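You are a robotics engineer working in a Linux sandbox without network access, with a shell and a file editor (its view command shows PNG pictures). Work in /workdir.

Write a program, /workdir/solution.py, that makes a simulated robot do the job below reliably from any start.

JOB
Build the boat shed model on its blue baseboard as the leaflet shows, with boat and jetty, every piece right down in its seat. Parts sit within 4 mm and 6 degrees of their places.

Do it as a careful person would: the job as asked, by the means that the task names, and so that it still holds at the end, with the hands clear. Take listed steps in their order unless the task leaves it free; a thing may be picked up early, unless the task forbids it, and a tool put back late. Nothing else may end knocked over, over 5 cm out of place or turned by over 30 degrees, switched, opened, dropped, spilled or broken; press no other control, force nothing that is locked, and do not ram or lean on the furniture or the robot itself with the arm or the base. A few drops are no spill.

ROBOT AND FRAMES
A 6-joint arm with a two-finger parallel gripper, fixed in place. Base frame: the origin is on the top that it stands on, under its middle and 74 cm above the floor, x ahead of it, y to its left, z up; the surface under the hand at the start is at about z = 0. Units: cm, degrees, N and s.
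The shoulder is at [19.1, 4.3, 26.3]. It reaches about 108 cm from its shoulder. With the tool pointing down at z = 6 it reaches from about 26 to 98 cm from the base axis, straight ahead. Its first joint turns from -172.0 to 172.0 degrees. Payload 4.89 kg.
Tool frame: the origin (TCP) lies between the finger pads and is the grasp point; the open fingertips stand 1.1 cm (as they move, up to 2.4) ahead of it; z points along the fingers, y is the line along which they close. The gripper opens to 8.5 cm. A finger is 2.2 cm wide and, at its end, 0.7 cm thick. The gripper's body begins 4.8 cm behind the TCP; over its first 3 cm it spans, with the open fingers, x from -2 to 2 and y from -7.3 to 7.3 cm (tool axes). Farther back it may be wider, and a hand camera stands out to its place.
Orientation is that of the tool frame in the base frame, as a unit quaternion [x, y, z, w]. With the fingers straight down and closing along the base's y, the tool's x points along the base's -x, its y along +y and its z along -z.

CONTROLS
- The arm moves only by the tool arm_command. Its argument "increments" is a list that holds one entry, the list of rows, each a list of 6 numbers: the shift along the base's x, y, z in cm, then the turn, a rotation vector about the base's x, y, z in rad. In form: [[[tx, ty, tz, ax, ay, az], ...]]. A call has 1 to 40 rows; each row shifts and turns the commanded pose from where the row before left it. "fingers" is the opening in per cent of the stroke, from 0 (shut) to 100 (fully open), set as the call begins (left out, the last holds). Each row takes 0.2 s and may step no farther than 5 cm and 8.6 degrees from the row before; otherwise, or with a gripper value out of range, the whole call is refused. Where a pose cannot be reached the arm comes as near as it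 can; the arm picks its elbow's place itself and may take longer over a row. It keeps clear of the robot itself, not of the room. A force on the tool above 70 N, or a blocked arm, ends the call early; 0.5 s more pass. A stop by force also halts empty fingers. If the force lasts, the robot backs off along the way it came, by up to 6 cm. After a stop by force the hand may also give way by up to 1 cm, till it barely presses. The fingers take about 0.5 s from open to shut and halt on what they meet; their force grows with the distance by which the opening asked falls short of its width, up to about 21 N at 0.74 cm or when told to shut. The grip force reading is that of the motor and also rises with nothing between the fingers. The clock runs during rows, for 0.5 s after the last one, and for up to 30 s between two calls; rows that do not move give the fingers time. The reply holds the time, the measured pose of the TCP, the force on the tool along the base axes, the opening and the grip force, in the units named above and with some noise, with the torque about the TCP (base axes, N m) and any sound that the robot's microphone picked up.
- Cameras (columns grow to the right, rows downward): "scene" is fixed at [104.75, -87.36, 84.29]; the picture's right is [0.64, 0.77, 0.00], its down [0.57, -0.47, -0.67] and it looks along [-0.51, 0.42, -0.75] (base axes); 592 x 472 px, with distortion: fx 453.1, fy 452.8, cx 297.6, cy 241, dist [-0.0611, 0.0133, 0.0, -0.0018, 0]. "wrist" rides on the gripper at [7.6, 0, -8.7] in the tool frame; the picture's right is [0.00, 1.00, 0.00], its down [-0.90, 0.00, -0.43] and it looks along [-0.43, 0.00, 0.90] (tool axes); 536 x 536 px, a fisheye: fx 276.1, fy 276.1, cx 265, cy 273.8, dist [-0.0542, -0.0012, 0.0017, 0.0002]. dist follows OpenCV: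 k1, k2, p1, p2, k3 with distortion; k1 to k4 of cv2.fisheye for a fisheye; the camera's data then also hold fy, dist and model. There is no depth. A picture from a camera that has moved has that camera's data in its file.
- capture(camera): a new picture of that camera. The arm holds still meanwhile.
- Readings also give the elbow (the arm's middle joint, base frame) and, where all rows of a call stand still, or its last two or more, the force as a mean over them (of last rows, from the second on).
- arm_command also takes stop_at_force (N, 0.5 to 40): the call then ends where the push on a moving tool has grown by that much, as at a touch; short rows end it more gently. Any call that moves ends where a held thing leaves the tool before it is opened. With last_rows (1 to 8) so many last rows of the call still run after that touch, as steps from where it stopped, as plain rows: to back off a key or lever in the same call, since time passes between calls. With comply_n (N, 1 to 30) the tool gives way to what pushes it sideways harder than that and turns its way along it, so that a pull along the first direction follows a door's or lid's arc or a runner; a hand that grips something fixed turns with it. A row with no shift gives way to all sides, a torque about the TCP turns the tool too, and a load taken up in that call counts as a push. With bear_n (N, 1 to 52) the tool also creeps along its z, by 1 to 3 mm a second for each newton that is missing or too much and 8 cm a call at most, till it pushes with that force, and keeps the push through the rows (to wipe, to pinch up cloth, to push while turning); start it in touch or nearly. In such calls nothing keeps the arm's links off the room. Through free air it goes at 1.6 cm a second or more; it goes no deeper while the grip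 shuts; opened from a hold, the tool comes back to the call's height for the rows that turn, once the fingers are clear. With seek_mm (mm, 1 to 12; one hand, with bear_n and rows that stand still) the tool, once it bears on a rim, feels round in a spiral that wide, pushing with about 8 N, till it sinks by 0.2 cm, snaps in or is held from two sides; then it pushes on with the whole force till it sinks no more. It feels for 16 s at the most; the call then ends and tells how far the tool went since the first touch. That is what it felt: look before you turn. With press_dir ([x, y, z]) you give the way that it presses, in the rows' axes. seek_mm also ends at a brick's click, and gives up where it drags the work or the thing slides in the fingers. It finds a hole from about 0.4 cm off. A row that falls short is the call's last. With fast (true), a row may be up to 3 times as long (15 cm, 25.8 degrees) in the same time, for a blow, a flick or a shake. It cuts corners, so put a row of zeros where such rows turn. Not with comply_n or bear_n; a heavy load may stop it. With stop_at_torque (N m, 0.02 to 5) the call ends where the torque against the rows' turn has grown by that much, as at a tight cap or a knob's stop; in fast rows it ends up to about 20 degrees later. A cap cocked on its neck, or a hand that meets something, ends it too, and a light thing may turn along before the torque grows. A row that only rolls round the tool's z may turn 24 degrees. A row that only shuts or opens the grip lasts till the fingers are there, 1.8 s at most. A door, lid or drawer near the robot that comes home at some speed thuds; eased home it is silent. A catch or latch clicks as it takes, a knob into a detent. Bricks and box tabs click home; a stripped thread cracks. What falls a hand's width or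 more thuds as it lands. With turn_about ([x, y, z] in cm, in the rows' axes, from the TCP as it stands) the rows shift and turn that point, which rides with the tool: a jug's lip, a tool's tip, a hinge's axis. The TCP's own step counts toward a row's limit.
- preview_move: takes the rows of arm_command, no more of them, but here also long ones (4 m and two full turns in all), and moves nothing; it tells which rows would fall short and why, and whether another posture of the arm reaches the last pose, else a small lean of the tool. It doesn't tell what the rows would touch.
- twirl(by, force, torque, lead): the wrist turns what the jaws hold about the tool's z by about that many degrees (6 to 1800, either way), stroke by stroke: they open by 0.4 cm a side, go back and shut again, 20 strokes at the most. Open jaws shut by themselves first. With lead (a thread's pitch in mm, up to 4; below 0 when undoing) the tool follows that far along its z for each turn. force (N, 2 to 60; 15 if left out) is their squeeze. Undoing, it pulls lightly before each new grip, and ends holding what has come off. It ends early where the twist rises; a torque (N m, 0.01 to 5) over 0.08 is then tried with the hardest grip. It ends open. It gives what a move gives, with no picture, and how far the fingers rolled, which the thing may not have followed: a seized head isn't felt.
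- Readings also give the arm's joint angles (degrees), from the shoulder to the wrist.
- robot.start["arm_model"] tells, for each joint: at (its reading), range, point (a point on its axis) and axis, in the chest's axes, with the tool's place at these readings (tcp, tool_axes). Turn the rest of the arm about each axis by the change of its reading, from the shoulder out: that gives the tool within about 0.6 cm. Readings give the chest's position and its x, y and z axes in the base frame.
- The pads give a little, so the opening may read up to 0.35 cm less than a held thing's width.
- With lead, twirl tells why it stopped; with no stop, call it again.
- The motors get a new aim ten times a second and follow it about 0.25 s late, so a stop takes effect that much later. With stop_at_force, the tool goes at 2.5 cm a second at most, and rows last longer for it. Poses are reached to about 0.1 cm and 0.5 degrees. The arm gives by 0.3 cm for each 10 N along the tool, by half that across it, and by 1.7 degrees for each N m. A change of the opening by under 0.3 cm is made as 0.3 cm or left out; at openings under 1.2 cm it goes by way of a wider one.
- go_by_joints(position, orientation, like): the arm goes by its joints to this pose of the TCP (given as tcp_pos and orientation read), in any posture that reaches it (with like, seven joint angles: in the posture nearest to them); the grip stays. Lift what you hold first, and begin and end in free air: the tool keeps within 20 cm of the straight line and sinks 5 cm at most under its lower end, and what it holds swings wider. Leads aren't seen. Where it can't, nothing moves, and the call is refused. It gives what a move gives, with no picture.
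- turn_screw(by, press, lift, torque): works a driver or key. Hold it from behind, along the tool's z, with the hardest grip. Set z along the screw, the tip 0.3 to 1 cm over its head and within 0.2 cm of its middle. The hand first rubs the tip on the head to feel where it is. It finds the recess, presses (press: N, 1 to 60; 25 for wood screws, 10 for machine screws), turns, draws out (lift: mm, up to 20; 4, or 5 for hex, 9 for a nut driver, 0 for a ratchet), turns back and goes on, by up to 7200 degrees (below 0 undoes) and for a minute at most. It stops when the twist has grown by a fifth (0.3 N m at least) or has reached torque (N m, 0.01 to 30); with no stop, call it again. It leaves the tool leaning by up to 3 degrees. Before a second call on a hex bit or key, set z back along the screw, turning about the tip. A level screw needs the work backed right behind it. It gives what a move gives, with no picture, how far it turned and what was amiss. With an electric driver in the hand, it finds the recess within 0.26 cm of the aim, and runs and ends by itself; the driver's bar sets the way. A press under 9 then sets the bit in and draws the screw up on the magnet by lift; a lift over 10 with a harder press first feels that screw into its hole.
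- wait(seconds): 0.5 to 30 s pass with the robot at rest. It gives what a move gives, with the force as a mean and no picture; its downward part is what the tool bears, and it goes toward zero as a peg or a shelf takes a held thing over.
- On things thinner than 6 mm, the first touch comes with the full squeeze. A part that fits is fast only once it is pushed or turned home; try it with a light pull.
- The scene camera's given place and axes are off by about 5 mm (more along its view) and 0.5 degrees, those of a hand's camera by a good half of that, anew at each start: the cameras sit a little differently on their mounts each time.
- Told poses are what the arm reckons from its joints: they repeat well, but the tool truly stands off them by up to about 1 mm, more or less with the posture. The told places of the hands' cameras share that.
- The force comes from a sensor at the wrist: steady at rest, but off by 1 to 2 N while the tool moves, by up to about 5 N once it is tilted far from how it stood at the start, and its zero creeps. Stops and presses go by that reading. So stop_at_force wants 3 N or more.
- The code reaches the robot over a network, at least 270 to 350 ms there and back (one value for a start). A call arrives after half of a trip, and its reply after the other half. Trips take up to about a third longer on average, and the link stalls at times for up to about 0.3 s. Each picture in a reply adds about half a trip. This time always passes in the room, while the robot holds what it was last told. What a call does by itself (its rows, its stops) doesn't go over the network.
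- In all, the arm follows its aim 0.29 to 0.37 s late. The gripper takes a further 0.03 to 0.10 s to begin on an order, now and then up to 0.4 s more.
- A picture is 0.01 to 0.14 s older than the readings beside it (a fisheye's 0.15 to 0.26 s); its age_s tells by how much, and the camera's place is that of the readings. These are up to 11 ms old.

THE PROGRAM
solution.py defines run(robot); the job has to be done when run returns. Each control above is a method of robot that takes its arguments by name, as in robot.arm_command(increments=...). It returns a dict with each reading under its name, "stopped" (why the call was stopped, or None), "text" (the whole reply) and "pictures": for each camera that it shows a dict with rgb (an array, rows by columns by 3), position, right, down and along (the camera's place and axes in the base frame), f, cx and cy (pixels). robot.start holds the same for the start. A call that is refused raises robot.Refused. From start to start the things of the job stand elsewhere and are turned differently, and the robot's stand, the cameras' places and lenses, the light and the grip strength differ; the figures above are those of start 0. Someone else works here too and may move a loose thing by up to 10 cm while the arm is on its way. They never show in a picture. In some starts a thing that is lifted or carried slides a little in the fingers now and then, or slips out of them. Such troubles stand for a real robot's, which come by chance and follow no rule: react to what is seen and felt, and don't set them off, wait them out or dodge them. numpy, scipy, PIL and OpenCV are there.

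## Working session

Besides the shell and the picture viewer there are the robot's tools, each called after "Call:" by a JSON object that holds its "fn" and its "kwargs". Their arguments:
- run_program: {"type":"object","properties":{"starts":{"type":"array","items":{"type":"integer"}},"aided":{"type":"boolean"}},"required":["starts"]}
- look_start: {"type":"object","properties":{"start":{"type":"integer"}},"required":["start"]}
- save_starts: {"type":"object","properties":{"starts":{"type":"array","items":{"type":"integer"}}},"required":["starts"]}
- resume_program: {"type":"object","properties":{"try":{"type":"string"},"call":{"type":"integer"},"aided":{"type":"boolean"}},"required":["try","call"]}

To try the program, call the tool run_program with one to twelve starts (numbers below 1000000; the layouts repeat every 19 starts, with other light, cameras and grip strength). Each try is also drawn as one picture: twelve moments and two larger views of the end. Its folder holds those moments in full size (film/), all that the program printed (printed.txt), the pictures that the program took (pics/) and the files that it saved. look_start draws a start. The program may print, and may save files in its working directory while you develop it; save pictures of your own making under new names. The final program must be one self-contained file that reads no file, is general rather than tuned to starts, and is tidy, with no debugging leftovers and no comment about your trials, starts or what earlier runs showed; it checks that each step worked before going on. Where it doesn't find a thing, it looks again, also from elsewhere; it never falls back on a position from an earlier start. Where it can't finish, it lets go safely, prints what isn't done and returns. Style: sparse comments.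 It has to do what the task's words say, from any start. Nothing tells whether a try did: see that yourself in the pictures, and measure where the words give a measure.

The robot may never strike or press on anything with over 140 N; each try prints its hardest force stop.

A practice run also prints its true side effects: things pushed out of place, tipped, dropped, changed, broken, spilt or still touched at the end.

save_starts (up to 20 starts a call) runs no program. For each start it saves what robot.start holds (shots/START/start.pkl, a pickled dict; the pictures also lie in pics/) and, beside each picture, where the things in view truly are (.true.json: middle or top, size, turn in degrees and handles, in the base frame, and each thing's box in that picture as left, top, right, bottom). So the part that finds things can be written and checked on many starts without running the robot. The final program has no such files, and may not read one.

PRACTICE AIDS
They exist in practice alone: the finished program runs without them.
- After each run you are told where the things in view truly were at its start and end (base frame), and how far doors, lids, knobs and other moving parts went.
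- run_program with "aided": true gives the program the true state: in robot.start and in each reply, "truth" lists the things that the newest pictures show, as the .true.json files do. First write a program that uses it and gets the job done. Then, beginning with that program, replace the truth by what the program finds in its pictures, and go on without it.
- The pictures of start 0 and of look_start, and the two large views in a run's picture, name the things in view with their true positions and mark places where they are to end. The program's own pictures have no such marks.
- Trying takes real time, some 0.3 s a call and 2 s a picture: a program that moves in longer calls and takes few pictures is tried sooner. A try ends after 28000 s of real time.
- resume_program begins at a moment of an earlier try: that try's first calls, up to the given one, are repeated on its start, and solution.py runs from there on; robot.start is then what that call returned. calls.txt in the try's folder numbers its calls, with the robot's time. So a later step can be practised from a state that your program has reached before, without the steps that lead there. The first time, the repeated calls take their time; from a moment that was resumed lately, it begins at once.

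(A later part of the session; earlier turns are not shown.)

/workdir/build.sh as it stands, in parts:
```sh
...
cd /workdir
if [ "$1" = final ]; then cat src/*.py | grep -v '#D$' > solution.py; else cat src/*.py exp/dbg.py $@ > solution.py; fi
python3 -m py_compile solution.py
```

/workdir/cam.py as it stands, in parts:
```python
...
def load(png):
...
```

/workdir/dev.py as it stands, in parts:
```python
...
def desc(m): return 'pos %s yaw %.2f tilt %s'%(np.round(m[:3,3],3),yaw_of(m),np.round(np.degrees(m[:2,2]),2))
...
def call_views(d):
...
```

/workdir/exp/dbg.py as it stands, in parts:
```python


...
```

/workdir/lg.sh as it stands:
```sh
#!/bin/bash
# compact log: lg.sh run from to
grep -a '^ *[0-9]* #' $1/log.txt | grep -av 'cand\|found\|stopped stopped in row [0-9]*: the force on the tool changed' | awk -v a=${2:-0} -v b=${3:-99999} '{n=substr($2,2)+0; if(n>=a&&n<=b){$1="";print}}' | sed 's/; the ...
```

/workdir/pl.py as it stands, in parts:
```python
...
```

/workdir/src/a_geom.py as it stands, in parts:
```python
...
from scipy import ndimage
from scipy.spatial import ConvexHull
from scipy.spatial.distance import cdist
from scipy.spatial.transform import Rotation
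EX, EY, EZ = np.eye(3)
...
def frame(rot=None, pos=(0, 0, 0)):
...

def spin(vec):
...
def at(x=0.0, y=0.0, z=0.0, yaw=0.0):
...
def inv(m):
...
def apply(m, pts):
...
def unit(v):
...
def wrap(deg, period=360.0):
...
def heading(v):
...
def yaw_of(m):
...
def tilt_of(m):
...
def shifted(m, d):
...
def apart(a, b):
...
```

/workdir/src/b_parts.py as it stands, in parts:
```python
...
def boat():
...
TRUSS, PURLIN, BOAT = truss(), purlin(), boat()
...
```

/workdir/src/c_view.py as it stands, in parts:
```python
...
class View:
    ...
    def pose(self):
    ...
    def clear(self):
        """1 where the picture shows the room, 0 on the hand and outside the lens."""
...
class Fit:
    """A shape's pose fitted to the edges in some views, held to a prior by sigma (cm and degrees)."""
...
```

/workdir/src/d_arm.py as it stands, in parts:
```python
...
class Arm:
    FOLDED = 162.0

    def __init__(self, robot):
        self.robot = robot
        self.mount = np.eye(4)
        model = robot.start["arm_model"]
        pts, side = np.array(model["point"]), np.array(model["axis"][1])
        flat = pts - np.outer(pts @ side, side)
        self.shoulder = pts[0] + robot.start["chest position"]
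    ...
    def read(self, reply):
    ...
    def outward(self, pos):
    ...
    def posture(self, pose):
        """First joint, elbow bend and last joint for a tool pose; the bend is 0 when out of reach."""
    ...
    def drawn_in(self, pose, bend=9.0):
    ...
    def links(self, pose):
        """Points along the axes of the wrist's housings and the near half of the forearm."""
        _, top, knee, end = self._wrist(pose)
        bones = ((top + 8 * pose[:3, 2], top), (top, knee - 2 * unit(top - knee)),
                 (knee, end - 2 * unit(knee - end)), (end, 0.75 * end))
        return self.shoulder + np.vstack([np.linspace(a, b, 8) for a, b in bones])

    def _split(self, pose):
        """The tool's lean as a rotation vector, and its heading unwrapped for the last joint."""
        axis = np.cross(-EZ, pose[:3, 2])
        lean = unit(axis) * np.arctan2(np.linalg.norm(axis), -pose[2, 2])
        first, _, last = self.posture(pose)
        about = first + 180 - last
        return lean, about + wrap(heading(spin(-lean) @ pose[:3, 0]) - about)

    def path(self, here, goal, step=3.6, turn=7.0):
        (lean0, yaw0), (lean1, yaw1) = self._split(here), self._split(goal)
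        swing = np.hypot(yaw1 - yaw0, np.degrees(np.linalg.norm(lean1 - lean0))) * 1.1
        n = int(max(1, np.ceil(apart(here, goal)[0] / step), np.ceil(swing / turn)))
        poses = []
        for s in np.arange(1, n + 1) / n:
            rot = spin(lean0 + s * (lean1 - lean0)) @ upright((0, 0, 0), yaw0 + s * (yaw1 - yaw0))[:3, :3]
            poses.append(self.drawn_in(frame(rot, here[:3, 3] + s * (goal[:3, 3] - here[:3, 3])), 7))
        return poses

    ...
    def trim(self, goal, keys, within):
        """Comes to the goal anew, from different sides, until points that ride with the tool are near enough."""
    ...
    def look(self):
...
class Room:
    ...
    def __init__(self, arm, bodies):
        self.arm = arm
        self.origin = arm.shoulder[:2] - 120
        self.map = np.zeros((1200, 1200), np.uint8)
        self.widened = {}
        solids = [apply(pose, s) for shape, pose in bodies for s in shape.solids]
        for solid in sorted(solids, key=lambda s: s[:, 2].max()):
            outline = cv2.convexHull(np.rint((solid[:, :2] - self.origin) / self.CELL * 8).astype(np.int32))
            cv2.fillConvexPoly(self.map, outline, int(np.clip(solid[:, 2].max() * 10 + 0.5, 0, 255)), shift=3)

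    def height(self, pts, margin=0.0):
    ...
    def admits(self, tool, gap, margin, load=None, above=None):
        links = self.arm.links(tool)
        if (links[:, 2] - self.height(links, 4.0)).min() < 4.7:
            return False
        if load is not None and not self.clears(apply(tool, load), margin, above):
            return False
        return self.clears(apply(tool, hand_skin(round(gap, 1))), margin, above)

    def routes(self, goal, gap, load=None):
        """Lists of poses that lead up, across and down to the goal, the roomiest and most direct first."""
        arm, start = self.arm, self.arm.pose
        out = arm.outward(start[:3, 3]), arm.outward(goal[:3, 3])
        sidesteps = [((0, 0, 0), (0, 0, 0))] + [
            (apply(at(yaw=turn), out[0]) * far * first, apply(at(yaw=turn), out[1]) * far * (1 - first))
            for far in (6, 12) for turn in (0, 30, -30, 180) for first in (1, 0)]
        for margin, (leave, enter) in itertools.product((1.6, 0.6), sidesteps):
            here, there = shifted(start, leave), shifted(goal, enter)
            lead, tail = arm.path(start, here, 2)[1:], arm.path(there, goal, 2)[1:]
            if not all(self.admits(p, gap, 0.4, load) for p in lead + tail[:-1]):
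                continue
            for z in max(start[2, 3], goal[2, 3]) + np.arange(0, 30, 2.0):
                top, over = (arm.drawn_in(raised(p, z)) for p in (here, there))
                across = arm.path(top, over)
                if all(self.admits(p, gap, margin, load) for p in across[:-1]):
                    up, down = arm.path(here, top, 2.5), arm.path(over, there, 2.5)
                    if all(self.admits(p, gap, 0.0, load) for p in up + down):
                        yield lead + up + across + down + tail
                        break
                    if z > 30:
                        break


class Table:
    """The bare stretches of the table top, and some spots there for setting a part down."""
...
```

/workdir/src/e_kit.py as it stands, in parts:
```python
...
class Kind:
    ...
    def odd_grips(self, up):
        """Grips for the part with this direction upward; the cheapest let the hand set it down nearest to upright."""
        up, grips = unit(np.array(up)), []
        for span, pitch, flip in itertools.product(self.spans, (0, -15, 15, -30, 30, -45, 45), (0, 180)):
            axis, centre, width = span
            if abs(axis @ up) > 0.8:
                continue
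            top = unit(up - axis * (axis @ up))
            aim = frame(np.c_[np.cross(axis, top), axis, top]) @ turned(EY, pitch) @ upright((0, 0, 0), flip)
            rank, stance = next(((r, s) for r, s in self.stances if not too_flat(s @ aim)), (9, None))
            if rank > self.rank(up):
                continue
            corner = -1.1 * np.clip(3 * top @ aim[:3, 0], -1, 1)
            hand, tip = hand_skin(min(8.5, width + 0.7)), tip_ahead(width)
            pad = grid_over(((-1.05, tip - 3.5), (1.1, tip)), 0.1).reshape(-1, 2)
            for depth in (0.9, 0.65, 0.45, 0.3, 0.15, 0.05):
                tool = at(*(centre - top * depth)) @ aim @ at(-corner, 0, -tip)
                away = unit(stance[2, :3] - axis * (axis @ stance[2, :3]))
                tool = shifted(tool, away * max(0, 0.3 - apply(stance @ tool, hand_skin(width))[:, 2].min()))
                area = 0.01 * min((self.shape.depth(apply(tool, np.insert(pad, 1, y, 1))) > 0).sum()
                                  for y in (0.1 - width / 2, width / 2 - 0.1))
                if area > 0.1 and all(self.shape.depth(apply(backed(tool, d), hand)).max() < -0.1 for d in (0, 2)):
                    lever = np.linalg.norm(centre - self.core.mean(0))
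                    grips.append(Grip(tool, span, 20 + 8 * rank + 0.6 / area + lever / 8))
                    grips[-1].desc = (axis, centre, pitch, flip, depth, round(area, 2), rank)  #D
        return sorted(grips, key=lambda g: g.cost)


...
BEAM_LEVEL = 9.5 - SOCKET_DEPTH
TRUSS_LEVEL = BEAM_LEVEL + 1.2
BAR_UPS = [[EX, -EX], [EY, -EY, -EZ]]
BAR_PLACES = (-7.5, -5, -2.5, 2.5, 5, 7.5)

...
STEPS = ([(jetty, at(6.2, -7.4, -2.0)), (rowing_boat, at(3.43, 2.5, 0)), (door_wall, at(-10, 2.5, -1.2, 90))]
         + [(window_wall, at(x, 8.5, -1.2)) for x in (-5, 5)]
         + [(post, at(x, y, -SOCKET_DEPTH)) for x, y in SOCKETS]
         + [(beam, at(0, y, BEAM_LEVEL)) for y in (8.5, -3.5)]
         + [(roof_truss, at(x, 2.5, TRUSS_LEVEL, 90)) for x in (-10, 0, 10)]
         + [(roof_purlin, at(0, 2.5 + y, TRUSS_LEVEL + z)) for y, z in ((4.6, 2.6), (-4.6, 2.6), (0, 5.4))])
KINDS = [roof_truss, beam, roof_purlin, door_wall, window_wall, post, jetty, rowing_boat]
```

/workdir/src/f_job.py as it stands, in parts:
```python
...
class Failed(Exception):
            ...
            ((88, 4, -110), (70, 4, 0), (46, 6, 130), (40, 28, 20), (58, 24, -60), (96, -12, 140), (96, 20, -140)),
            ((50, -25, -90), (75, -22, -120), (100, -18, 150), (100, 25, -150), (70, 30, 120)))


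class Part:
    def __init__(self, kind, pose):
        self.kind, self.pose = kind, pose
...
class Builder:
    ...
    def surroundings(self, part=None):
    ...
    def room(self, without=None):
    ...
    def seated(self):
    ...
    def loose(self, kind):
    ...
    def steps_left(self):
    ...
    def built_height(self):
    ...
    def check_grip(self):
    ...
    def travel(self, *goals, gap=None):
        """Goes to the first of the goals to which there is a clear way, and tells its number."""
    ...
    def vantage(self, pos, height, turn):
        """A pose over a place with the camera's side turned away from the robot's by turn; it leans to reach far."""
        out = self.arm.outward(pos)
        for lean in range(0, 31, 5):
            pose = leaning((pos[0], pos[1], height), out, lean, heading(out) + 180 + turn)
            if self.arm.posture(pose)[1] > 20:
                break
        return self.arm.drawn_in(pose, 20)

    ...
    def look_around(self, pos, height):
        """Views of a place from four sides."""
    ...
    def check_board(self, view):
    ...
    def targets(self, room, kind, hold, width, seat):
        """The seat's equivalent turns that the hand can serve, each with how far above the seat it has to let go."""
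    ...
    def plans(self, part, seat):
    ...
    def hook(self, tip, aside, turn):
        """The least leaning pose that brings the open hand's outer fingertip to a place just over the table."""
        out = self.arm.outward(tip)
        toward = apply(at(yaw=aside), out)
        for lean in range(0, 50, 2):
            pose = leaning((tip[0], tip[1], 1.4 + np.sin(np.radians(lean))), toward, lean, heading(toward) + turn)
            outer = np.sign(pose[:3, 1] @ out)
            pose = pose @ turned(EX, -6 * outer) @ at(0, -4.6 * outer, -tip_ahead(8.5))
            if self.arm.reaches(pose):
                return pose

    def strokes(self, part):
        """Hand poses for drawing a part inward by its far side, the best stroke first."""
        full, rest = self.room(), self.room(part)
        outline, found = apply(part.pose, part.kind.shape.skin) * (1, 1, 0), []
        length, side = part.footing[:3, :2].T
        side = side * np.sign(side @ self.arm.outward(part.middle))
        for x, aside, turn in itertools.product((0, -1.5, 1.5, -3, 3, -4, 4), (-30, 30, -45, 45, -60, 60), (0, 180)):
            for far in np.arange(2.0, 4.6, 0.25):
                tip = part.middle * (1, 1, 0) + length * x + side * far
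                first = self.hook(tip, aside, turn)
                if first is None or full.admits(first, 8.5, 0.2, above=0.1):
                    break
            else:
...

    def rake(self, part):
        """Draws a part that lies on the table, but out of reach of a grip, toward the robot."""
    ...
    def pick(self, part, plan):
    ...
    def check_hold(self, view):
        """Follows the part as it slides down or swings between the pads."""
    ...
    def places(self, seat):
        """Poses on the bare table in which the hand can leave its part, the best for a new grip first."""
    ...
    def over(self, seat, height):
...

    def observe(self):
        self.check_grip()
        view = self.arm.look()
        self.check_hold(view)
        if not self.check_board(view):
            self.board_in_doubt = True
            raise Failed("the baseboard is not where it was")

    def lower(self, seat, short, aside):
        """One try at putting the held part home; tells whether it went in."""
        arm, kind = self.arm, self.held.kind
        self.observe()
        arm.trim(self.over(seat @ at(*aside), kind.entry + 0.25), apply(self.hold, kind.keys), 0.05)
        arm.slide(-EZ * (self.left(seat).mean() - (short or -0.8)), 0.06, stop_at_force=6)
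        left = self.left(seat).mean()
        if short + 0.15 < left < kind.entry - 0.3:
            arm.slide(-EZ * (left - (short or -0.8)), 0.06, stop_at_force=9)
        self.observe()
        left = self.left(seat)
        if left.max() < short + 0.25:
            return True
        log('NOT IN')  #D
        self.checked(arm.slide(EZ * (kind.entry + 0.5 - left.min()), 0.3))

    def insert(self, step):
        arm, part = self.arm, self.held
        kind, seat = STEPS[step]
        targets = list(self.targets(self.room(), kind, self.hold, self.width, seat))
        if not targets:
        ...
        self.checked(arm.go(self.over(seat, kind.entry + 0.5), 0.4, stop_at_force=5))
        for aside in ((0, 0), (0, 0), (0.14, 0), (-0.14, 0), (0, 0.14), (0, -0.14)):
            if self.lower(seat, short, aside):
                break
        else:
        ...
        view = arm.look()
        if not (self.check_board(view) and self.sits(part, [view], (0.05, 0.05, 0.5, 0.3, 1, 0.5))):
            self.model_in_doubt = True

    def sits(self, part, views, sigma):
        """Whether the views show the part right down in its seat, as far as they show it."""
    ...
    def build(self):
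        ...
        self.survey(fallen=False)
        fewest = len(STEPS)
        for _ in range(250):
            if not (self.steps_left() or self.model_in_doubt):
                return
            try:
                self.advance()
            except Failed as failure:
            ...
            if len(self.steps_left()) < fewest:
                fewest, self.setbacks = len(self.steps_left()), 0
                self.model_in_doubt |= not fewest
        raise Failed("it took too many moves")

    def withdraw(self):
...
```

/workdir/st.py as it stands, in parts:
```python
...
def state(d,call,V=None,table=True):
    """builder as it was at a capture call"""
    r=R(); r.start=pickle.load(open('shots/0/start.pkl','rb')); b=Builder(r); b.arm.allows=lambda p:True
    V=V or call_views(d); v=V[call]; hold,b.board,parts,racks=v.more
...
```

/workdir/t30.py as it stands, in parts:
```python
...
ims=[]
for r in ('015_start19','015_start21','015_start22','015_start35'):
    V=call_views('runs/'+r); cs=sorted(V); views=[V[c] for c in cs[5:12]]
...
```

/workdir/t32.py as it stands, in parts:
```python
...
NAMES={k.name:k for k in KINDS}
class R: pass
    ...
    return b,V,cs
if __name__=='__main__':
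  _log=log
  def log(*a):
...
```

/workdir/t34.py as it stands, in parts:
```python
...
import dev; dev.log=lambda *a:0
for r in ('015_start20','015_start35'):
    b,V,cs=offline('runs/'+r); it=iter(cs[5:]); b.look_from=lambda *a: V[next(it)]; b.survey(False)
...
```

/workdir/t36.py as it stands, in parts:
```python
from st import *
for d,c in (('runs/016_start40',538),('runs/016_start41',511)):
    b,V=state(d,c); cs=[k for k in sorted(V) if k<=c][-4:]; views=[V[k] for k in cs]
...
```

```bash
cd /workdir && python3 - <<'E'
import re
def sub(f,a,b,n=1):
    s=open(f).read(); assert s.count(a)>=1,(f,a); assert n==0 or s.count(a)==n,(f,a,s.count(a)); open(f,'w').write(s.replace(a,b))
sub('src/a_geom.py','from scipy.spatial import ConvexHull\n','from scipy.spatial import ConvexHull, cKDTree\n')
f='src/d_arm.py'
sub(f,'FOLDED = 162.0','FOLDED = 157.0\n    GIRTH = np.repeat([4.7, 5.2, 6.5, 6.5], 8)')
sub(f,'''        """Points along the axes of the wrist's housings and the near half of the forearm."""''','''        """Points along the axes of the wrist's housings and the near end of the forearm; GIRTH holds their radii."""''')
sub(f,'''        """The tool's lean as a rotation vector, and its heading unwrapped for the last joint."""''','''        """The tool's lean as a rotation vector, its heading unwrapped for the last joint, and that joint's angle."""''')
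sub(f,'''        about = first + 180 - last
        return lean, about + wrap(heading(spin(-lean) @ pose[:3, 0]) - about)
''','''        rough = first + 180 - last
        return lean, rough + wrap(heading(spin(-lean) @ pose[:3, 0]) - rough), last
''')
sub(f,'''        (lean0, yaw0), (lean1, yaw1) = self._split(here), self._split(goal)
        swing = np.hypot(yaw1 - yaw0, np.degrees(np.linalg.norm(lean1 - lean0))) * 1.1
        n = int(max(1, np.ceil(apart(here, goal)[0] / step), np.ceil(swing / turn)))
''','''        """Poses along a straight line, bent where the elbow or the last joint would pass its range."""
        (lean0, yaw0, last0), (lean1, yaw1, last1) = self._split(here), self._split(goal)
        angle = np.hypot(yaw1 - yaw0, np.degrees(np.linalg.norm(lean1 - lean0))) * 1.1
        n = int(max(1, np.ceil(apart(here, goal)[0] / step), np.ceil(angle / turn)))
''')
sub(f,'''            poses.append(self.drawn_in(frame(rot, here[:3, 3] + s * (goal[:3, 3] - here[:3, 3])), 7))
''','''            pose = self.drawn_in(frame(rot, here[:3, 3] + s * (goal[:3, 3] - here[:3, 3])), 7)
            rough = last0 + s * (last1 - last0)
            last = rough + wrap(self.posture(pose)[2] - rough)
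            poses.append(pose @ at(yaw=np.clip(last, -173.5, 173.5) - last))
''')
sub(f,'''        self.widened = {}
''','''        self.widened = {}
        self.things = cKDTree(np.vstack([-EZ] + [apply(pose, shape.skin) for shape, pose in bodies]))
''')
sub(f,'''        if (links[:, 2] - self.height(links, 4.0)).min() < 4.7:
''','''        if (np.minimum(links[:, 2], self.things.query(links, distance_upper_bound=7)[0]) < self.arm.GIRTH).any():
''')
f='src/e_kit.py'
sub(f,'(0.9, 0.65, 0.45, 0.3, 0.15, 0.05)','(0.9, 0.65, 0.45, 0.3, 0.15, 0.05, -0.25, -0.5)')
f='src/f_job.py'
sub(f,'''        out = self.arm.outward(pos)
        self.travel(*[self.vantage(pos + out * far, height + far / 2, turn) for far in (0, 6, 12)],
                    gap=None if self.held else 8.5)
''','''        inward = unit((self.home[:3, 3] - pos) * (1, 1, 0))
        self.travel(*[self.vantage(pos + inward * far, height + far / 3, turn) for far in (0, 6, 12, 18)],
                    gap=None if self.held else 8.5)
''')
E
cat > t44.py <<'E'
# kinematic dry run of the whole build from the surveyed state
from st import *
import dev
RUN={0:'015_start19',1:'015_start20',2:'016_start40',3:'016_start41',16:'015_start35'}; RUN.update({s%19:'017_start%d'%s for s in range(42,54)})
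def surveyed(k):
    d='runs/'+RUN[k]; f='tmp/sv%d.pkl'%k
    if not os.path.exists(f):
        V=call_views(d); c=next(c for c in sorted(V) if len(V[c].more[2])==19); b,_=state(d,c,V)
        pickle.dump((V[c].more,b.table.__dict__),open(f,'wb'))
    (hold,board,parts,racks),t=pickle.load(open(f,'rb'))
    r=R(); r.start=pickle.load(open('shots/0/start.pkl','rb')); b=Builder(r); b.board=board
    b.parts=[Part(NAMES[n],p) for n,p,*_ in parts]
    ks=[k for k in KINDS if k.rack for _ in range(sum(s is k for s,_ in STEPS))]
    b.racks=[(k.rack,m) for k,m in zip(ks,racks)]; b.table=Table.__new__(Table); b.table.__dict__.update(t)
    a=b.arm
    def allows(P):
        Q=np.array([a.posture(p) for p in P]); return Q[:,0].min()>-107 and Q[:,1].max()<158 and np.abs(Q[:,2]).max()<175 and (len(P)<20 or np.abs(np.diff(Q[:,2])).max()<100)
    def follow(P,rest=2,gap=None,**k):
        if P: a.pose=a.aim=P[-1]
        if gap is not None: a.gap=gap
    a.allows=allows; a.follow=follow; a.look=lambda:None
    return b
def dry(k):
    b=surveyed(k); a=b.arm; out=[]; b.refit=lambda *x:None; b.measure_hold=lambda *x:None
    def grip(g): a.gap=g or b._w
    a.grip=grip
    for step,(kind,seat) in enumerate(STEPS):
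        for tries in range(5):
            parts=sorted(b.loose(kind),key=lambda p:np.linalg.norm(p.middle-b.board[:3,3]))
            plan=part=None
            for part in parts:
                plan=b.plan(part,seat)
                if plan: break
            if not plan:
                part=parts[0]; S=b.strokes(part); out.append('%s:rake(%d)'%(kind.name,len(S)))
                if not S: return out
                part.pose=shifted(part.pose,(S[0][-1]-S[0][0])[:3,3]*(.6,.6,0)); continue
            b._w=plan.grip.width
            try:
                b.pick(part,plan)
                if plan.direct:
                    s,short=min(b.targets(b.room(),kind,b.hold,b.width,seat),key=lambda t:t[1])
                    b.travel(b.over(s,max(b.built_height()-3-seat[2,3],kind.entry)+1.8)); b.held=None; part.step,part.seat=step,s
                    if kind is roof_purlin: b.look_around(b.board[:3,3],b.built_height()+9)
                    break
                out.append('%s:stage%s'%(kind.name,str(plan.grip.desc).replace('array','').replace('np.float64','').replace(' ','')))
                P=b.places(seat); b.travel(*[shifted(p@inv(b.hold),EZ*3) for p in P[:8]]); b.held=None; part.pose=P[0]
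            except Failed as e: out.append('%s:FAIL %s'%(kind.name,e)); return out
        else: out.append('LOOP'); return out
    return out
if __name__=='__main__':
    dev.log=lambda *a:None
    for k in map(int,sys.argv[1:]):
        t=time.time(); print(k,dry(k),'%.0fs'%(time.time()-t),flush=True)
E
export OMP_NUM_THREADS=1 OPENBLAS_NUM_THREADS=1; (python3 t44.py 13 0 1 2 3 4 5 6 > tmp/a.txt 2>&1 &  python3 t44.py 8 7 9 10 11 12 14 15 16 > tmp/b.txt 2>&1; wait); cat tmp/a.txt tmp/b.txt
```

```text
13 ['boat:rake(7)', 'boat:rake(25)', 'boat:stage((-0.9,0,1.7),0,30,-6,0)', 'truss:rake(0)'] 23s
Traceback (most recent call last):
  File "/workdir/t44.py", line 54, in <module>
    t=time.time(); print(k,dry(k),'%.0fs'%(time.time()-t),flush=True)
                           ~~~^^^
  File "/workdir/t44.py", line 24, in dry
    b=surveyed(k); a=b.arm; out=[]; b.refit=lambda *x:None; b.measure_hold=lambda *x:None
  File "/workdir/t44.py", line 8, in surveyed
    V=call_views(d); c=next(c for c in sorted(V) if len(V[c].more[2])==19); b,_=state(d,c,V)
                       ~~~~^^^^^^^^^^^^^^^^^^^^^^^^^^^^^^^^^^^^^^^^^^^^^^^
  File "/workdir/t44.py", line 8, in <genexpr>
    V=call_views(d); c=next(c for c in sorted(V) if len(V[c].more[2])==19); b,_=state(d,c,V)
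                                                        ~~~~~~~~~^^^
IndexError: list index out of range
8 ['truss:rake(0)'] 10s
7 ['jetty:stage((1.8,0,3.4),0,36,0,0)', 'boat:rake(0)'] 6s
9 ['jetty:stage((0,0,3.4),180,-12,-15,0)', 'boat:stage((-2.2,0,1.7),0,-30,0,0)', 'truss:rake(0)'] 9s
10 ['boat:stage((-0.9,0,1.7),0,35,12,0)', 'truss:rake(0)'] 8s
11 ['jetty:stage((5.2,0,3.4),0,30,-10,0)', 'boat:stage((-0.9,0,1.7),180,-30,-6,0)', 'truss:rake(0)'] 10s
12 ['jetty:stage((5.2,0,3.4),0,24,-25,0)', 'boat:stage((-0.9,0,1.7),180,0,12,0)', 'truss:rake(0)'] 11s
14 ['jetty:stage((0,0,3.4),180,36,0,0)', 'boat:stage((-0.9,0,1.7),0,30,0,0)', 'truss:rake(0)'] 8s
15 ['jetty:stage((0,0,3.4),0,30,0,0)', 'boat:stage((-0.9,0,1.7),0,25,0,0)', 'beam:stage(([0.,1.,0.]),([-2.5,0.,0.6]),0,0,0.9,(1.98),0)', 'truss:rake(0)'] 10s
Traceback (most recent call last):
  File "/workdir/t44.py", line 54, in <module>
    t=time.time(); print(k,dry(k),'%.0fs'%(time.time()-t),flush=True)
                           ~~~^^^
  File "/workdir/t44.py", line 24, in dry
    b=surveyed(k); a=b.arm; out=[]; b.refit=lambda *x:None; b.measure_hold=lambda *x:None
  File "/workdir/t44.py", line 8, in surveyed
    V=call_views(d); c=next(c for c in sorted(V) if len(V[c].more[2])==19); b,_=state(d,c,V)
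                       ~~~~^^^^^^^^^^^^^^^^^^^^^^^^^^^^^^^^^^^^^^^^^^^^^^^
  File "/workdir/t44.py", line 8, in <genexpr>
    V=call_views(d); c=next(c for c in sorted(V) if len(V[c].more[2])==19); b,_=state(d,c,V)
                                                        ~~~~~~~~~^^^
IndexError: list index out of range
```

```bash
cd /workdir && cat > t45.py <<'E'
from t32 import *
r=R(); r.start=pickle.load(open('shots/0/start.pkl','rb')); a=Arm(r)
Q=[]
for d in sorted(glob.glob('runs/01[567]*')):
    try: L=pickle.load(open(d+'/log.pkl','rb'))[0]
    except Exception: continue
    Q+=[np.r_[a.posture(l[0]),l[0][:3,3],180-tilt_of(l[0])] for l in L]
Q=np.array(Q); print(Q[np.argsort(Q[:,0])[:12]]); print(Q[np.argsort(-Q[:,1])[:14]])
E
python3 t45.py; grep -a -h "plan truss\|plan purlin" runs/017_start4[2-9]/log.txt | awk '{$1="";$2="";print}' | sort | uniq -c | sort -rn | head -20
```

```text
[[-107.465  144.868   28.592   11.54   -27.15    22.42     0.115]
 [-107.34   144.833   27.887   11.57   -27.23    22.38     0.115]
 [-107.331  145.032   27.491   11.58   -27.17    22.41     0.256]
 [-107.29   155.404   27.937   11.58   -27.27    12.34     0.115]
 [-107.247  156.369   28.703   11.59   -27.3     11.1      0.115]
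 [-107.24   145.048   27.732   11.62   -27.17    22.39     0.256]
 [-107.24   155.503   27.732   11.73   -27.11    12.37     0.344]
 [-107.227  144.694   28.255   11.68   -27.29    22.39     0.344]
 [-107.222  155.434   27.495   11.57   -27.17    12.4      0.115]
 [-107.21   144.818   27.762   11.54   -27.18    22.35     0.229]
 [-107.205  144.937   27.766   11.77   -27.03    22.38     0.344]
 [-107.204  144.756   27.512   11.55   -27.26    22.39     0.115]]
[[-77.346 158.968 144.491  24.64  -21.2     6.07    0.362]
 [-68.783 158.623 150.841  27.5   -18.38    5.98    0.162]
 [-78.793 158.618 148.854  24.15  -22.01    6.15    0.472]
 [-68.941 158.557 150.212  27.53  -18.46    5.95    0.229]
 [-53.976 158.498 -10.65   31.56  -12.37    6.13    0.   ]
 [-78.699 158.438 144.734  24.    -22.12    6.13    0.344]
 [-66.426 158.383 158.752  28.33  -17.77    6.19    0.256]
 [-78.478 158.328 149.424  24.17  -21.93    6.13    0.115]
 [-64.842 158.277 155.398  28.76  -17.19    6.12    0.256]
 [-76.289 158.232 152.893  24.95  -21.41    6.21    0.229]
 [-77.7   158.193 143.412  24.44  -21.94    6.06    0.229]
 [-68.702 157.839 160.48   27.71  -19.      6.1     0.229]
 [-57.666 157.584  -4.587  31.09  -14.62    6.07    0.162]
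 [-54.558 157.567 -21.313  31.76  -13.14    6.17    0.115]]
     33   plan purlin ((2.6, 0, 0.35), 0, 0, 0.0, 0.0) 3.40 False
     25   plan purlin ((-2.6, 0, 0.35), 180, 0, 0.0, 0.0) 3.40 False
     16   plan truss ((0, 0, 3.4), 0, 0, 0.0, 0.0) 3.60 True
     10   plan purlin ((-2.6, 0, 0.35), 180, 0, 0.0, 0.0) 3.40 True
      7   plan truss ((0, 0, 4.2), 0, 0, 0.0, 0.0) 2.70 True
      5   plan purlin ((-2.6, 0, 0.35), 0, 0, 0.0, 0.0) 3.40 False
      3   plan purlin ((-4, 0, 0.35), 180, 0, 0.0, 0.0) 3.40 False
      2   plan purlin ((2.6, 0, 0.35), 0, 0, 0.0, 0.0) 3.40 True
      2   plan purlin ((-7, 0, 0.35), 180, 0, 0.0, 0.0) 3.40 True
      2   plan purlin ((-5.5, 0, 0.35), 180, 0, 0.0, 0.0) 3.40 False
      2   plan purlin ((-4, 0, 0.35), 180, 0, 0.0, 0.0) 3.40 True
      2   plan purlin ((-4, 0, 0.35), 180, 0, 0.0, 0.0) 2.50 True
      2   plan purlin ((-2.6, 0, 0.35), 180, -12, 0.0, 0.0) 3.40 True
      1   plan truss ((0, 0, 4.2), 0, 0, 0.0, 0.0) 3.60 True
      1   plan purlin (array([0., 1., 0.]), array([2.5 , 0. , 0.95]), 45, 180, 0.65, np.float64(2.53), 1) 3.40 False
      1   plan purlin (array([0., 1., 0.]), array([2.5 , 0. , 0.95]), 45, 180, 0.45, np.float64(1.9), 1) 3.40 False
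      1   plan purlin (array([0., 1., 0.]), array([-2.5 , 0. , 0.95]), 45, 180, 0.65, np.float64(2.53), 1) 3.40 False
      1   plan purlin (array([0., 1., 0.]), array([-2.5 , 0. , 0.95]), 0, 0, 0.3, np.float64(2.64), 0) 3.40 False
      1   plan purlin ((4, 0, 0.35), 180, 0, 0.0, 0.0) 3.40 False
      1   plan purlin ((4, 0, 0.35), 0, 0, 0.0, 0.0) 3.40 False
```

```bash
cd /workdir && sed -i 's/FOLDED = 157.0/FOLDED = 162.0/' src/d_arm.py && sed -i "s/Q\[:,0\].min()>-107 and Q\[:,1\].max()<158/Q[:,0].min()>-108.5 and Q[:,1].max()<161/; s/^RUN={0.*16:'015_start35'};/RUN={2:'016_start40',3:'016_start41'};/" t44.py && export OMP_NUM_THREADS=1 OPENBLAS_NUM_THREADS=1; (python3 t44.py 13 2 3 4 5 6 7 > tmp/a.txt 2>&1 &  python3 t44.py 8 9 10 11 12 14 15 > tmp/b.txt 2>&1; wait); cat tmp/a.txt tmp/b.txt; python3 - <<'E'
import json,glob
for k in range(19):
    T=[]
    for f in glob.glob('/workdir/shots/%d/pics/*.true.json'%k):
        j=json.load(open(f)); T+=j if isinstance(j,list) else j['things']
    d={}
    for t in T:
        if any(w in t['name'] for w in('boat','jetty','roof beam')) : d[(t['name'][-6:],tuple(round(x) for x in t['centre'][:2]))]=round(t.get('turn',t.get('yaw',0)))
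    print(k,' '.join('%s%s%d'%(a,b,v) for (a,b),v in d.items()))
E
```

```text
13 ['boat:rake(7)', 'boat:rake(25)', 'boat:stage((-0.9,0,1.7),0,30,-6,0)'] 12s
2 ['jetty:stage((0,0,3.4),0,0,-15,0)', 'boat:stage((0.3,0,1.7),0,-15,0,-8)'] 10s
3 ['jetty:stage((-1.8,0,3.4),180,-36,0,0)', 'boat:stage((-0.9,0,1.7),0,25,6,0)'] 10s
4 ['jetty:stage((0,0,3.4),0,24,0,0)', 'boat:stage((-0.9,0,1.7),180,-10,-12,0)'] 8s
5 ['jetty:stage((0,0,3.4),0,6,-10,0)', 'boat:rake(4)', 'boat:rake(16)', 'boat:rake(0)'] 16s
6 ['jetty:stage((0,0,3.4),0,0,-10,0)', 'purlin:FAIL there is no clear way for the hand'] 7s
7 ['jetty:stage((1.8,0,3.4),0,36,0,0)', 'boat:rake(0)'] 4s
8 ['purlin:stage(([0.,1.,0.]),([-2.5,0.,0.95]),0,0,-0.5,(0.88),0)'] 7s
9 ['jetty:stage((0,0,3.4),180,-12,-15,0)', 'boat:stage((-2.2,0,1.7),0,-30,0,0)'] 7s
10 ['boat:stage((-0.9,0,1.7),0,35,12,0)'] 5s
11 ['jetty:stage((5.2,0,3.4),0,30,-10,0)', 'boat:stage((-0.9,0,1.7),180,-30,-6,0)'] 8s
12 ['jetty:stage((5.2,0,3.4),0,24,-25,0)', 'boat:stage((-0.9,0,1.7),180,0,12,0)'] 10s
14 ['jetty:stage((0,0,3.4),180,36,0,0)', 'boat:stage((-0.9,0,1.7),0,30,0,0)'] 6s
15 ['jetty:stage((0,0,3.4),0,30,0,0)', 'boat:stage((-0.9,0,1.7),0,25,0,0)', 'beam:stage(([0.,1.,0.]),([-2.5,0.,0.6]),0,0,0.9,(1.98),0)'] 8s
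0 eboard(36, -51)128 g boat(57, -81)32  jetty(69, -74)-7
1 eboard(35, -51)137 g boat(55, -87)-51  jetty(70, -82)-99
2 eboard(33, -49)140 g boat(59, -82)-71  jetty(71, -73)-143
3 eboard(32, -49)133 g boat(61, -82)-171  jetty(79, -72)0
4 eboard(35, -51)131 g boat(63, -80)19  jetty(81, -69)-42
5 eboard(32, -48)132 g boat(61, -88)-148  jetty(77, -65)59
6 eboard(38, -51)131 g boat(50, -85)-29  jetty(70, -72)-131
7 eboard(34, -50)140 g boat(61, -89)-120  jetty(79, -74)111
8 eboard(35, -50)130 g boat(35, -84)-113  jetty(73, -68)-180
9 eboard(35, -50)143 g boat(71, -83)-43  jetty(76, -71)33
10 eboard(35, -48)133 g boat(61, -84)-170  jetty(72, -70)136
11 eboard(32, -49)139 g boat(66, -84)-62  jetty(76, -75)72
12 eboard(37, -51)124 g boat(66, -77)-142  jetty(80, -75)-104
13 eboard(39, -51)132 g boat(67, -83)55  jetty(74, -69)124
14 eboard(39, -50)135 g boat(64, -83)107  jetty(74, -76)-14
15 eboard(32, -50)134 g boat(63, -80)88  jetty(78, -70)-11
16 eboard(34, -50)143 g boat(68, -83)-147  jetty(72, -68)46
17 eboard(35, -49)138 g boat(55, -89)92  jetty(69, -78)-167
18 eboard(35, -51)127 g boat(46, -88)-174  jetty(68, -74)177
```

```bash
cd /workdir && cat > t46.py <<'E'
from t44 import *
dev.log=lambda *a:None
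def pose(m):
    x,y,z,yaw,t0,t1=map(float,m); zc=np.radians([t0,t1]); Z=np.r_[zc,-np.sqrt(1-zc@zc)]
    h=np.array([np.cos(np.radians(yaw)),np.sin(np.radians(yaw)),0]); X=unit(h-EZ*(h@Z)/Z[2]); return frame(np.c_[X,np.cross(Z,X),Z],(x,y,z))
for s in (43,45,51):
    b=surveyed(s%19); room=b.room(); a=b.arm
    for l in open('runs/017_start%d/log.txt'%s,errors='ignore'):
        if ' rake ' in l:
            P=[pose(m) for m in re.findall(r'\[(\S+) (\S+) (\S+) \| yaw (\S+) tilt (\S+) (\S+)\]',l)]
            for p in P:
                L=a.links(p); print(s,l.split()[1],room.things.query(L)[0].reshape(4,8).min(1).round(1),'zend %.1f'%L[23,2],room.things.query(L)[0][16:24].round(1))
E
python3 t46.py
```

```text
43 #78 [ 8.5  5.5  6.9 16.4] zend 17.4 [ 6.9  8.   9.4 11.1 12.9 14.9 16.9 18.9]
43 #78 [ 8.2 12.  12.3 14.8] zend 24.0 [12.3 12.4 12.4 12.5 13.  13.8 14.8 16.1]
45 #78 [ 7.4  5.8  6.5 11.5] zend 18.1 [ 6.6  6.5  6.5  7.1  8.2  9.7 11.4 13.2]
45 #78 [ 8.3 10.7 11.1 13.8] zend 22.9 [11.1 11.1 11.2 11.3 11.8 12.7 13.8 15.2]
51 #63 [9.2 6.8 4.9 5.4] zend 16.5 [6.9 5.6 4.9 5.1 5.3 4.9 5.3 6.4]
51 #63 [10.3 13.5 11.7 11.8] zend 23.4 [13.6 12.6 12.  11.7 11.8 11.9 11.8 12.1]
51 #85 [8.7 6.9 5.2 5.3] zend 16.8 [8.1 6.6 5.5 5.2 5.6 5.4 5.3 6. ]
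51 #85 [ 8.8 10.5 10.7 12. ] zend 22.5 [10.8 10.7 10.9 10.8 10.9 11.3 12.  13.1]
51 #105 [10.   6.9  5.   5.3] zend 16.5 [7.9 7.7 7.8 6.3 5.3 5.  5.5 5.1]
51 #105 [ 8.7 12.4 12.5 13.7] zend 24.2 [12.5 12.5 12.6 12.6 12.7 13.1 13.8 14.8]
51 #125 [8.7 6.9 5.2 5.3] zend 16.8 [8.1 6.6 5.5 5.2 5.6 5.4 5.3 5.9]
51 #125 [ 8.9 10.5 10.7 12. ] zend 22.5 [10.8 10.7 10.9 10.8 10.9 11.3 12.  13.1]
51 #145 [9.2 6.8 4.9 5.4] zend 16.5 [6.9 5.6 4.9 5.1 5.3 4.9 5.3 6.4]
51 #145 [10.3 13.5 11.7 11.8] zend 23.4 [13.6 12.6 12.  11.7 11.8 11.9 11.8 12.1]
51 #167 [10.6  8.1  6.3  6.4] zend 17.9 [9.1 7.7 6.7 6.3 6.5 6.6 6.4 6.8]
51 #167 [10.7 13.3 11.3 11.4] zend 23.0 [13.5 12.4 11.7 11.3 11.3 11.5 11.4 11.6]
```

```bash
cd /workdir && sed -i 's/\[4.7, 5.2, 6.5, 6.5\]/[4.7, 5.2, 6.35, 6.35]/' src/d_arm.py && cat > t47.py <<'E'
from t44 import *
dev.log=lambda *a:None
b=surveyed(13); a=b.arm
j=b.loose(jetty)[0]; j.step,j.seat=0,STEPS[0][1]; boat=b.loose(rowing_boat)[0]
def test(x,y,yaw):
    boat.pose=at(x,y,0,yaw); p=next(b.plans(boat,STEPS[1][1]),None)
    if p: return 'grip %.1f'%p.cost
    S=b.strokes(boat)
    if not S: return 'NONE'
    return 'rake n%d len %.1f'%(len(S),len(S[0])/2)
if __name__=='__main__':
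  for k,q in {0:(57,-81,32),1:(55,-87,-51),5:(61,-88,-148),7:(61,-89,-120),13:(67.4,-83.2,55),16:(68,-83,-147),17:(55,-89,92),18:(46,-88,-174)}.items(): print(k,test(*q),flush=True)
  rng=np.random.default_rng(0)
  for i in range(40):
    r,be,yaw=rng.uniform(100,110),rng.uniform(-68,-48),rng.uniform(0,180); x,y,_=apply(at(yaw=be),(r,0,0))+(6,0,0)
    print('r %.0f b %.0f rel %.0f'%(r,be,abs(wrap(yaw-be,180))),test(x,y,yaw),flush=True)
E
OMP_NUM_THREADS=1 python3 t47.py > tmp/a.txt; head -8 tmp/a.txt; tail -n +9 tmp/a.txt | sort
```

```text
0 grip 7.9
1 grip 1.5
5 rake n2 len 6.0
7 NONE
13 rake n8 len 6.5
16 rake n1 len 6.0
17 grip 7.2
18 grip 6.4
r 100 b -52 rel 36 grip 5.2
r 100 b -53 rel 16 grip 4.7
r 100 b -54 rel 56 grip 5.7
r 101 b -49 rel 29 grip 5.0
r 101 b -51 rel 13 grip 4.8
r 101 b -51 rel 63 grip 8.2
r 101 b -55 rel 42 grip 5.4
r 101 b -55 rel 9 grip 5.0
r 102 b -49 rel 65 rake n40 len 8.0
r 102 b -50 rel 61 grip 9.4
r 102 b -51 rel 32 grip 5.4
r 103 b -60 rel 65 rake n18 len 7.0
r 103 b -65 rel 34 grip 9.4
r 104 b -49 rel 41 rake n28 len 7.5
r 104 b -53 rel 1 rake n28 len 8.0
r 104 b -56 rel 55 rake n10 len 7.5
r 104 b -57 rel 65 rake n11 len 6.5
r 104 b -64 rel 80 rake n7 len 8.0
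r 105 b -50 rel 38 rake n23 len 7.5
r 105 b -57 rel 19 rake n19 len 7.5
r 105 b -59 rel 47 rake n15 len 7.5
r 106 b -53 rel 29 rake n18 len 6.5
r 106 b -60 rel 60 rake n6 len 6.0
r 106 b -61 rel 48 rake n3 len 6.0
r 106 b -62 rel 3 grip 10.1
r 106 b -63 rel 70 NONE
r 107 b -57 rel 67 NONE
r 107 b -60 rel 85 NONE
r 108 b -50 rel 83 NONE
r 108 b -58 rel 45 rake n2 len 6.0
r 108 b -58 rel 80 NONE
r 108 b -63 rel 73 NONE
r 109 b -48 rel 41 NONE
r 109 b -49 rel 51 NONE
r 109 b -52 rel 52 NONE
r 109 b -59 rel 15 NONE
r 109 b -63 rel 4 rake n6 len 6.0
r 109 b -66 rel 17 rake n10 len 6.5
r 109 b -67 rel 19 rake n12 len 6.5
r 110 b -54 rel 9 NONE
```

```bash
cd /workdir && python3 - <<'E'
def sub(f,a,b,n=1):
    s=open(f).read(); assert s.count(a)==n,(f,a,s.count(a)); open(f,'w').write(s.replace(a,b))
f='src/f_job.py'
sub(f,'(0, -1.5, 1.5, -3, 3, -4, 4), (-30, 30, -45, 45, -60, 60)','(0, -1.5, 1.5, -3, 3, -4, 4, -5, 5), (-20, 20, -30, 30, -45, 45, -60, 60)')
sub(f,'for lean in range(0, 50, 2):','for lean in range(50):')
E
cat > t48.py <<'E'
from t47 import *
L=[]; dev.log=lambda *x:L.append(x)
for k in (7,5):
    b7=surveyed(k); p=b7.loose(rowing_boat)[0].pose; print(desc(p)); L.clear(); t=time.time(); print(test(*p[:2,3],yaw_of(p)),time.time()-t)
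    room=b.room()
    for l in L:
        if l[0]=='stroke': print(l[1:6],'%.0f %.0f'%l[6:8],l[8])
    for S in b.strokes(boat): print(room.things.query(a.links(S[0]))[0].reshape(4,8).min(1).round(2))
E
OMP_NUM_THREADS=1 python3 t48.py
```

```text
pos [ 60.946 -88.57    0.039] yaw -120.48 tilt [-0.09 -0.  ]
rake n5 len 5.5 5.803074598312378
(-5, -30, 0, np.float64(3.0), 8) 30 22 [ -64.    9. -161.]
(-5, 30, 0, np.float64(3.5), 11) 31 20 [-63.   9. 146.]
(-5, -45, 0, np.float64(2.75), 11) 30 16 [ -61.    9. -146.]
(-5, -45, 180, np.float64(2.75), 8) 30 20 [-61.   9.  34.]
(-5, 45, 0, np.float64(3.5), 11) 32 18 [-66.  10. 130.]
[8.23 8.31 7.22 7.74]
[8.63 6.69 6.84 8.58]
[ 8.31  6.75  7.33 11.13]
[8.37 6.45 6.82 8.85]
[8.23 8.31 7.22 7.74]
pos [ 60.734 -87.5    -0.019] yaw -148.00 tilt [-0.07  0.06]
rake n8 len 6.5 7.011563301086426
(3, 45, 180, np.float64(2.75), 13) 36 12 [-71.  10. -49.]
(4, 45, 0, np.float64(2.25), 12) 33 13 [-71.  10. 131.]
(4, 45, 180, np.float64(2.25), 12) 33 13 [-71.  10. -49.]
(4, 60, 180, np.float64(2.0), 11) 45 12 [-76.  10. -65.]
(5, 45, 0, np.float64(2.0), 11) 32 13 [-72.  11. 131.]
(5, 45, 180, np.float64(2.0), 11) 32 13 [-72.  11. -49.]
(5, 60, 0, np.float64(2.0), 11) 46 13 [-77.  10. 115.]
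(5, 60, 180, np.float64(2.0), 11) 46 13 [-77.  10. -65.]
[ 8.48  5.52  6.96 16.84]
[ 8.92  6.49  7.85 17.26]
[ 8.92  6.49  7.85 17.26]
[ 9.37  7.02  8.33 17.86]
[ 9.37  7.02  8.33 17.86]
[11.57  9.52 10.48 17.89]
[12.37 10.33 11.24 18.  ]
[12.37 10.33 11.24 18.  ]
```

```bash
cd /workdir && ./lg.sh runs/017_start44 407 420 200; cat > t49.py <<'E'
from t44 import *
import t44
dev.log=lambda *x:None
tr=Builder.travel
def travel(b,*goals,gap=None):
    try: return tr(b,*goals,gap=gap)
    except Failed:
        a=b.arm; room=b.room(); load=apply(b.hold,b.held.kind.shape.skin) if b.held else None
        print('from',desc(a.pose),a.posture(a.pose),'to',desc(goals[0]),a.posture(goals[0]),len(list(room.routes(goals[0],a.gap,load))))
        for dz in range(0,30,3):
            p=a.drawn_in(shifted(a.pose,EZ*dz)); print(dz,room.admits(p,a.gap,0),room.admits(p,a.gap,0,load),room.admits(p,a.gap,.4,load),room.admits(p,a.gap,1.6,load))
        print(apply(a.pose,load).min(0),apply(a.pose,load).max(0))
        raise
Builder.travel=travel
print(dry(6))
E
OMP_NUM_THREADS=1 python3 t49.py
```

```text
 #407 plan purlin ((-2.6, 0, 0.35), 180, 0, 0.0, 0.0) 1.90 True
 #410 refit purlin [-0.01 -0.02 -0.02 | yaw -0.1 tilt 0.0 0.0] 1.00 212 [1. 1. 1. 1. 1. 1.]
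 #413 refit purlin [-0.01 0.02 -0.01 | yaw -0.0 tilt -0.0 0.0] 1.00 203 [1. 1. 1. 1. 1. 1.]
 #416 gripped 1.20 [ 0.5 -0.7 0.4] [-0.01 0.01 0.00 | yaw -0.1 tilt 0.1 -0.0]
 #417 insert 16 0.00
 #417 TROUBLE there is no clear way for the hand
 #418 insert 16 0.00
from pos [ 25.79  -24.719   5.771] yaw -48.51 tilt [0.02 0.  ] [-76.36  153.418 152.155] to pos [ 34.278 -57.42   22.88 ] yaw -49.47 tilt [-0.1  -0.02] [-75.823  92.449 153.646] 0
0 True True True True
3 True False False False
6 True False False False
9 True True True True
12 True True True True
15 True True True True
18 True True True True
21 True True True True
24 True True True True
27 True True True True
[ 15.338 -32.533   3.018] [ 32.798 -13.01    4.923]
['jetty:stage((0,0,3.4),0,0,-10,0)', 'purlin:FAIL there is no clear way for the hand']
```

```bash
cd /workdir && python3 - <<'E'
def sub(f,a,b,n=1):
    s=open(f).read(); assert s.count(a)==n,(f,a,s.count(a)); open(f,'w').write(s.replace(a,b))
f='src/d_arm.py'
sub(f,'''        out = arm.outward(start[:3, 3]), arm.outward(goal[:3, 3])
        sidesteps = [((0, 0, 0), (0, 0, 0))] + [
            (apply(at(yaw=turn), out[0]) * far * first, apply(at(yaw=turn), out[1]) * far * (1 - first))
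            for far in (6, 12) for turn in (0, 30, -30, 180) for first in (1, 0)]
''','''        still = np.zeros(3)
        sidesteps = [(still, still)]
        for far, turn in itertools.product((6, 12), (0, 30, -30, 180)):
            leave, enter = (apply(at(z=1.5, yaw=turn), arm.outward(p[:3, 3]) * far) for p in (start, goal))
            sidesteps += [(leave, still), (still, enter), (leave, enter)]
''')
f='src/f_job.py'
sub(f,'''    def observe(self):
        self.check_grip()
        view = self.arm.look()
        self.check_hold(view)
        if not self.check_board(view):
            self.board_in_doubt = True
            raise Failed("the baseboard is not where it was")

    def lower(self, seat, short, aside):
        """One try at putting the held part home; tells whether it went in."""
        arm, kind = self.arm, self.held.kind
        self.observe()
        arm.trim(self.over(seat @ at(*aside), kind.entry + 0.25), apply(self.hold, kind.keys), 0.05)
''','''    def observe(self):
        self.check_grip()
        view = self.arm.look()
        self.check_hold(view)
        if not self.check_board(view):
            self.board_in_doubt = True
            raise Failed("the baseboard is not where it was")
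        return view

    def notch_shift(self, view, seat):
        """Where to aim a purlin: at the notches as the trusses stand, and a little up the roof, which guides it in."""
        notch, shifts = seat[:3, 3] + EZ, []
        for part in [p for p in self.seated() if p.kind is roof_truss]:
            fit = Fit([view], TRUSS, self.board @ part.seat, (0.1, 0.1, 0.01, 0.5, 0.01, 0.6), self.surroundings(part))
            point = np.r_[part.seat[0, 3], notch[1:]]
            if fit.count > 60 and fit.score > 0.6:
                shifts.append(apply(inv(self.board) @ fit.pose @ inv(part.seat), point) - point)
        log('   notches', *shifts)  #D
        return np.mean(shifts or [np.zeros(3)], 0)[:2] + (0, 0.12 * np.sign(RIDGE - notch[1]))

    def lower(self, seat, short, aside):
        """One try at putting the held part home; tells whether it went in."""
        arm, kind = self.arm, self.held.kind
        view = self.observe()
        if kind is roof_purlin:
            aside = aside + self.notch_shift(view, seat)
        arm.trim(self.over(at(*aside) @ seat, kind.entry + 0.25), apply(self.hold, kind.keys), 0.05)
''')
sub(f,'''        self.observe()
        left = self.left(seat)
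        if left.max() < short + 0.25:
            return True
''','''        felt = self.left(seat)
        self.observe()
        left = self.left(seat)
        if max(felt.max(), left.max()) < short + 0.25:
            return True
''')
sub(f,'''        for aside in ((0, 0), (0, 0), (0.14, 0), (-0.14, 0), (0, 0.14), (0, -0.14)):
''','''        for aside in ASIDES:
''')
sub(f,'''        if not (self.check_board(view) and self.sits(part, [view], (0.05, 0.05, 0.5, 0.3, 1, 0.5))):
            self.model_in_doubt = True
''','''        seen = self.check_board(view) and self.sits(part, [view], (0.05, 0.05, 0.5, 0.3, 1, 0.5))
        # A purlin can hang on a notch at the end that this view does not show.
        self.model_in_doubt = not seen or kind is roof_purlin
''')
sub(f,'''            ((50, -25, -90), (75, -22, -120), (100, -18, 150), (100, 25, -150), (70, 30, 120)))
''','''            ((50, -25, -90), (75, -22, -120), (100, -18, 150), (100, 25, -150), (70, 30, 120)))
# Shifts along the baseboard's axes for the tries at a seat.
ASIDES = np.array([(0, 0), (0, 0), (0, 0.08), (0, -0.08), (-0.14, 0), (0.14, 0), (0, 0.16), (0, -0.16),
                   (-0.12, 0.08), (0.12, -0.08), (-0.12, -0.08), (0.12, 0.08)])
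''')
sub(f,'''        fewest = len(STEPS)
        for _ in range(250):
            if not (self.steps_left() or self.model_in_doubt):
                return
            try:
''','''        fewest, moves = len(STEPS), 0
        while self.steps_left() or self.model_in_doubt:
            moves += 1
            if moves > 30:
                raise Failed("the work does not get on")
            try:
''')
sub(f,'''                fewest, self.setbacks = len(self.steps_left()), 0
                self.model_in_doubt |= not fewest
        raise Failed("it took too many moves")
''','''                fewest, moves, self.setbacks = len(self.steps_left()), 0, 0
''')
f='src/e_kit.py'
sub(f,'TRUSS_LEVEL = BEAM_LEVEL + 1.2\n','TRUSS_LEVEL = BEAM_LEVEL + 1.2\nRIDGE = 2.5\n')
sub(f,'at(x, 2.5, TRUSS_LEVEL, 90)','at(x, RIDGE, TRUSS_LEVEL, 90)')
sub(f,'at(0, 2.5 + y, TRUSS_LEVEL + z)','at(0, RIDGE + y, TRUSS_LEVEL + z)')
s=open('exp/dbg.py').read()
s=s.replace("            return o\n","            if 'leant' in o.get('text',''): log('TROUBLE','LEANT '+[l for l in o['text'].split('\\n') if 'leant' in l][0])\n            return o\n")
open('exp/dbg.py','w').write(s)
E
export OMP_NUM_THREADS=1; python3 t49.py; for k in post jetty boat door window beam truss; do python3 pl.py $k '017*' | grep '|.*|' | cut -c1-260; done
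```

```text
['jetty:stage((0,0,3.4),0,0,-10,0)']
43 #200 x0 f0 s5 | +0.03 -0.03/-0.03 > | +0.04 -0.04/-0.04 > | +0.09 -0.03/-0.04 > | -0.02 -0.02/-0.03 > 0.85/0.85 0.84/0.84 S(z0.21 p0.4)
45 #197 x0 f0 s5 | -0.04 +0.02/+0.02 > | -0.05 +0.00/-0.00 > | -0.23 +0.04/+0.04 > | -0.03 +0.03/+0.03 > 0.98/0.98 0.91/0.92 S(z0.02 p-0.0)
45 #222 x0 f0 s6 | -0.02 +0.01/+0.00 > 1.94/1.94 1.90/1.89 | +0.00 +0.04/+0.03 > 0.06/0.06 0.09/0.09 S(z0.01 p-0.0)
48 #184 x0 f0 s5 | -0.01 +0.02/+0.01 > 2.06/2.06 | -0.28 +0.06/+0.05 > | +0.03 -0.01/-0.02 > | -0.00 +0.00/-0.00 > | -0.15 +0.03/+0.02 > | +0.19 +0.03/+0.03 > | +0.18 +0.03/+0.02 > 2.02/2.02 | -0.13 +0.04/+0.04 > 0.80/0.80 0.72/0.72 S(z0.01 p-0.0)
48 #224 x0 f180 s6 | +0.01 +0.03/+0.03 > 1.84/1.83 1.87/1.86 | -0.02 -0.03/-0.03 > 0.07/0.07 0.11/0.11 S(z0.17 p-0.4)
51 #372 x0 f0 s9 | +0.03 +0.01/+0.00 > | +0.01 -0.01/-0.01 > | +0.09 -0.03/-0.03 > | +0.03 -0.01/-0.02 > 0.09/0.09 0.13/0.16 S(z0.01 p-0.1)
52 #188 x0 f0 s4 | -0.00 +0.03/+0.04 > 1.25/1.26 1.19/1.21 | -0.02 +0.01/+0.03 > -0.00/0.02 0.01/0.03 S(z-0.01 p-0.1)
```

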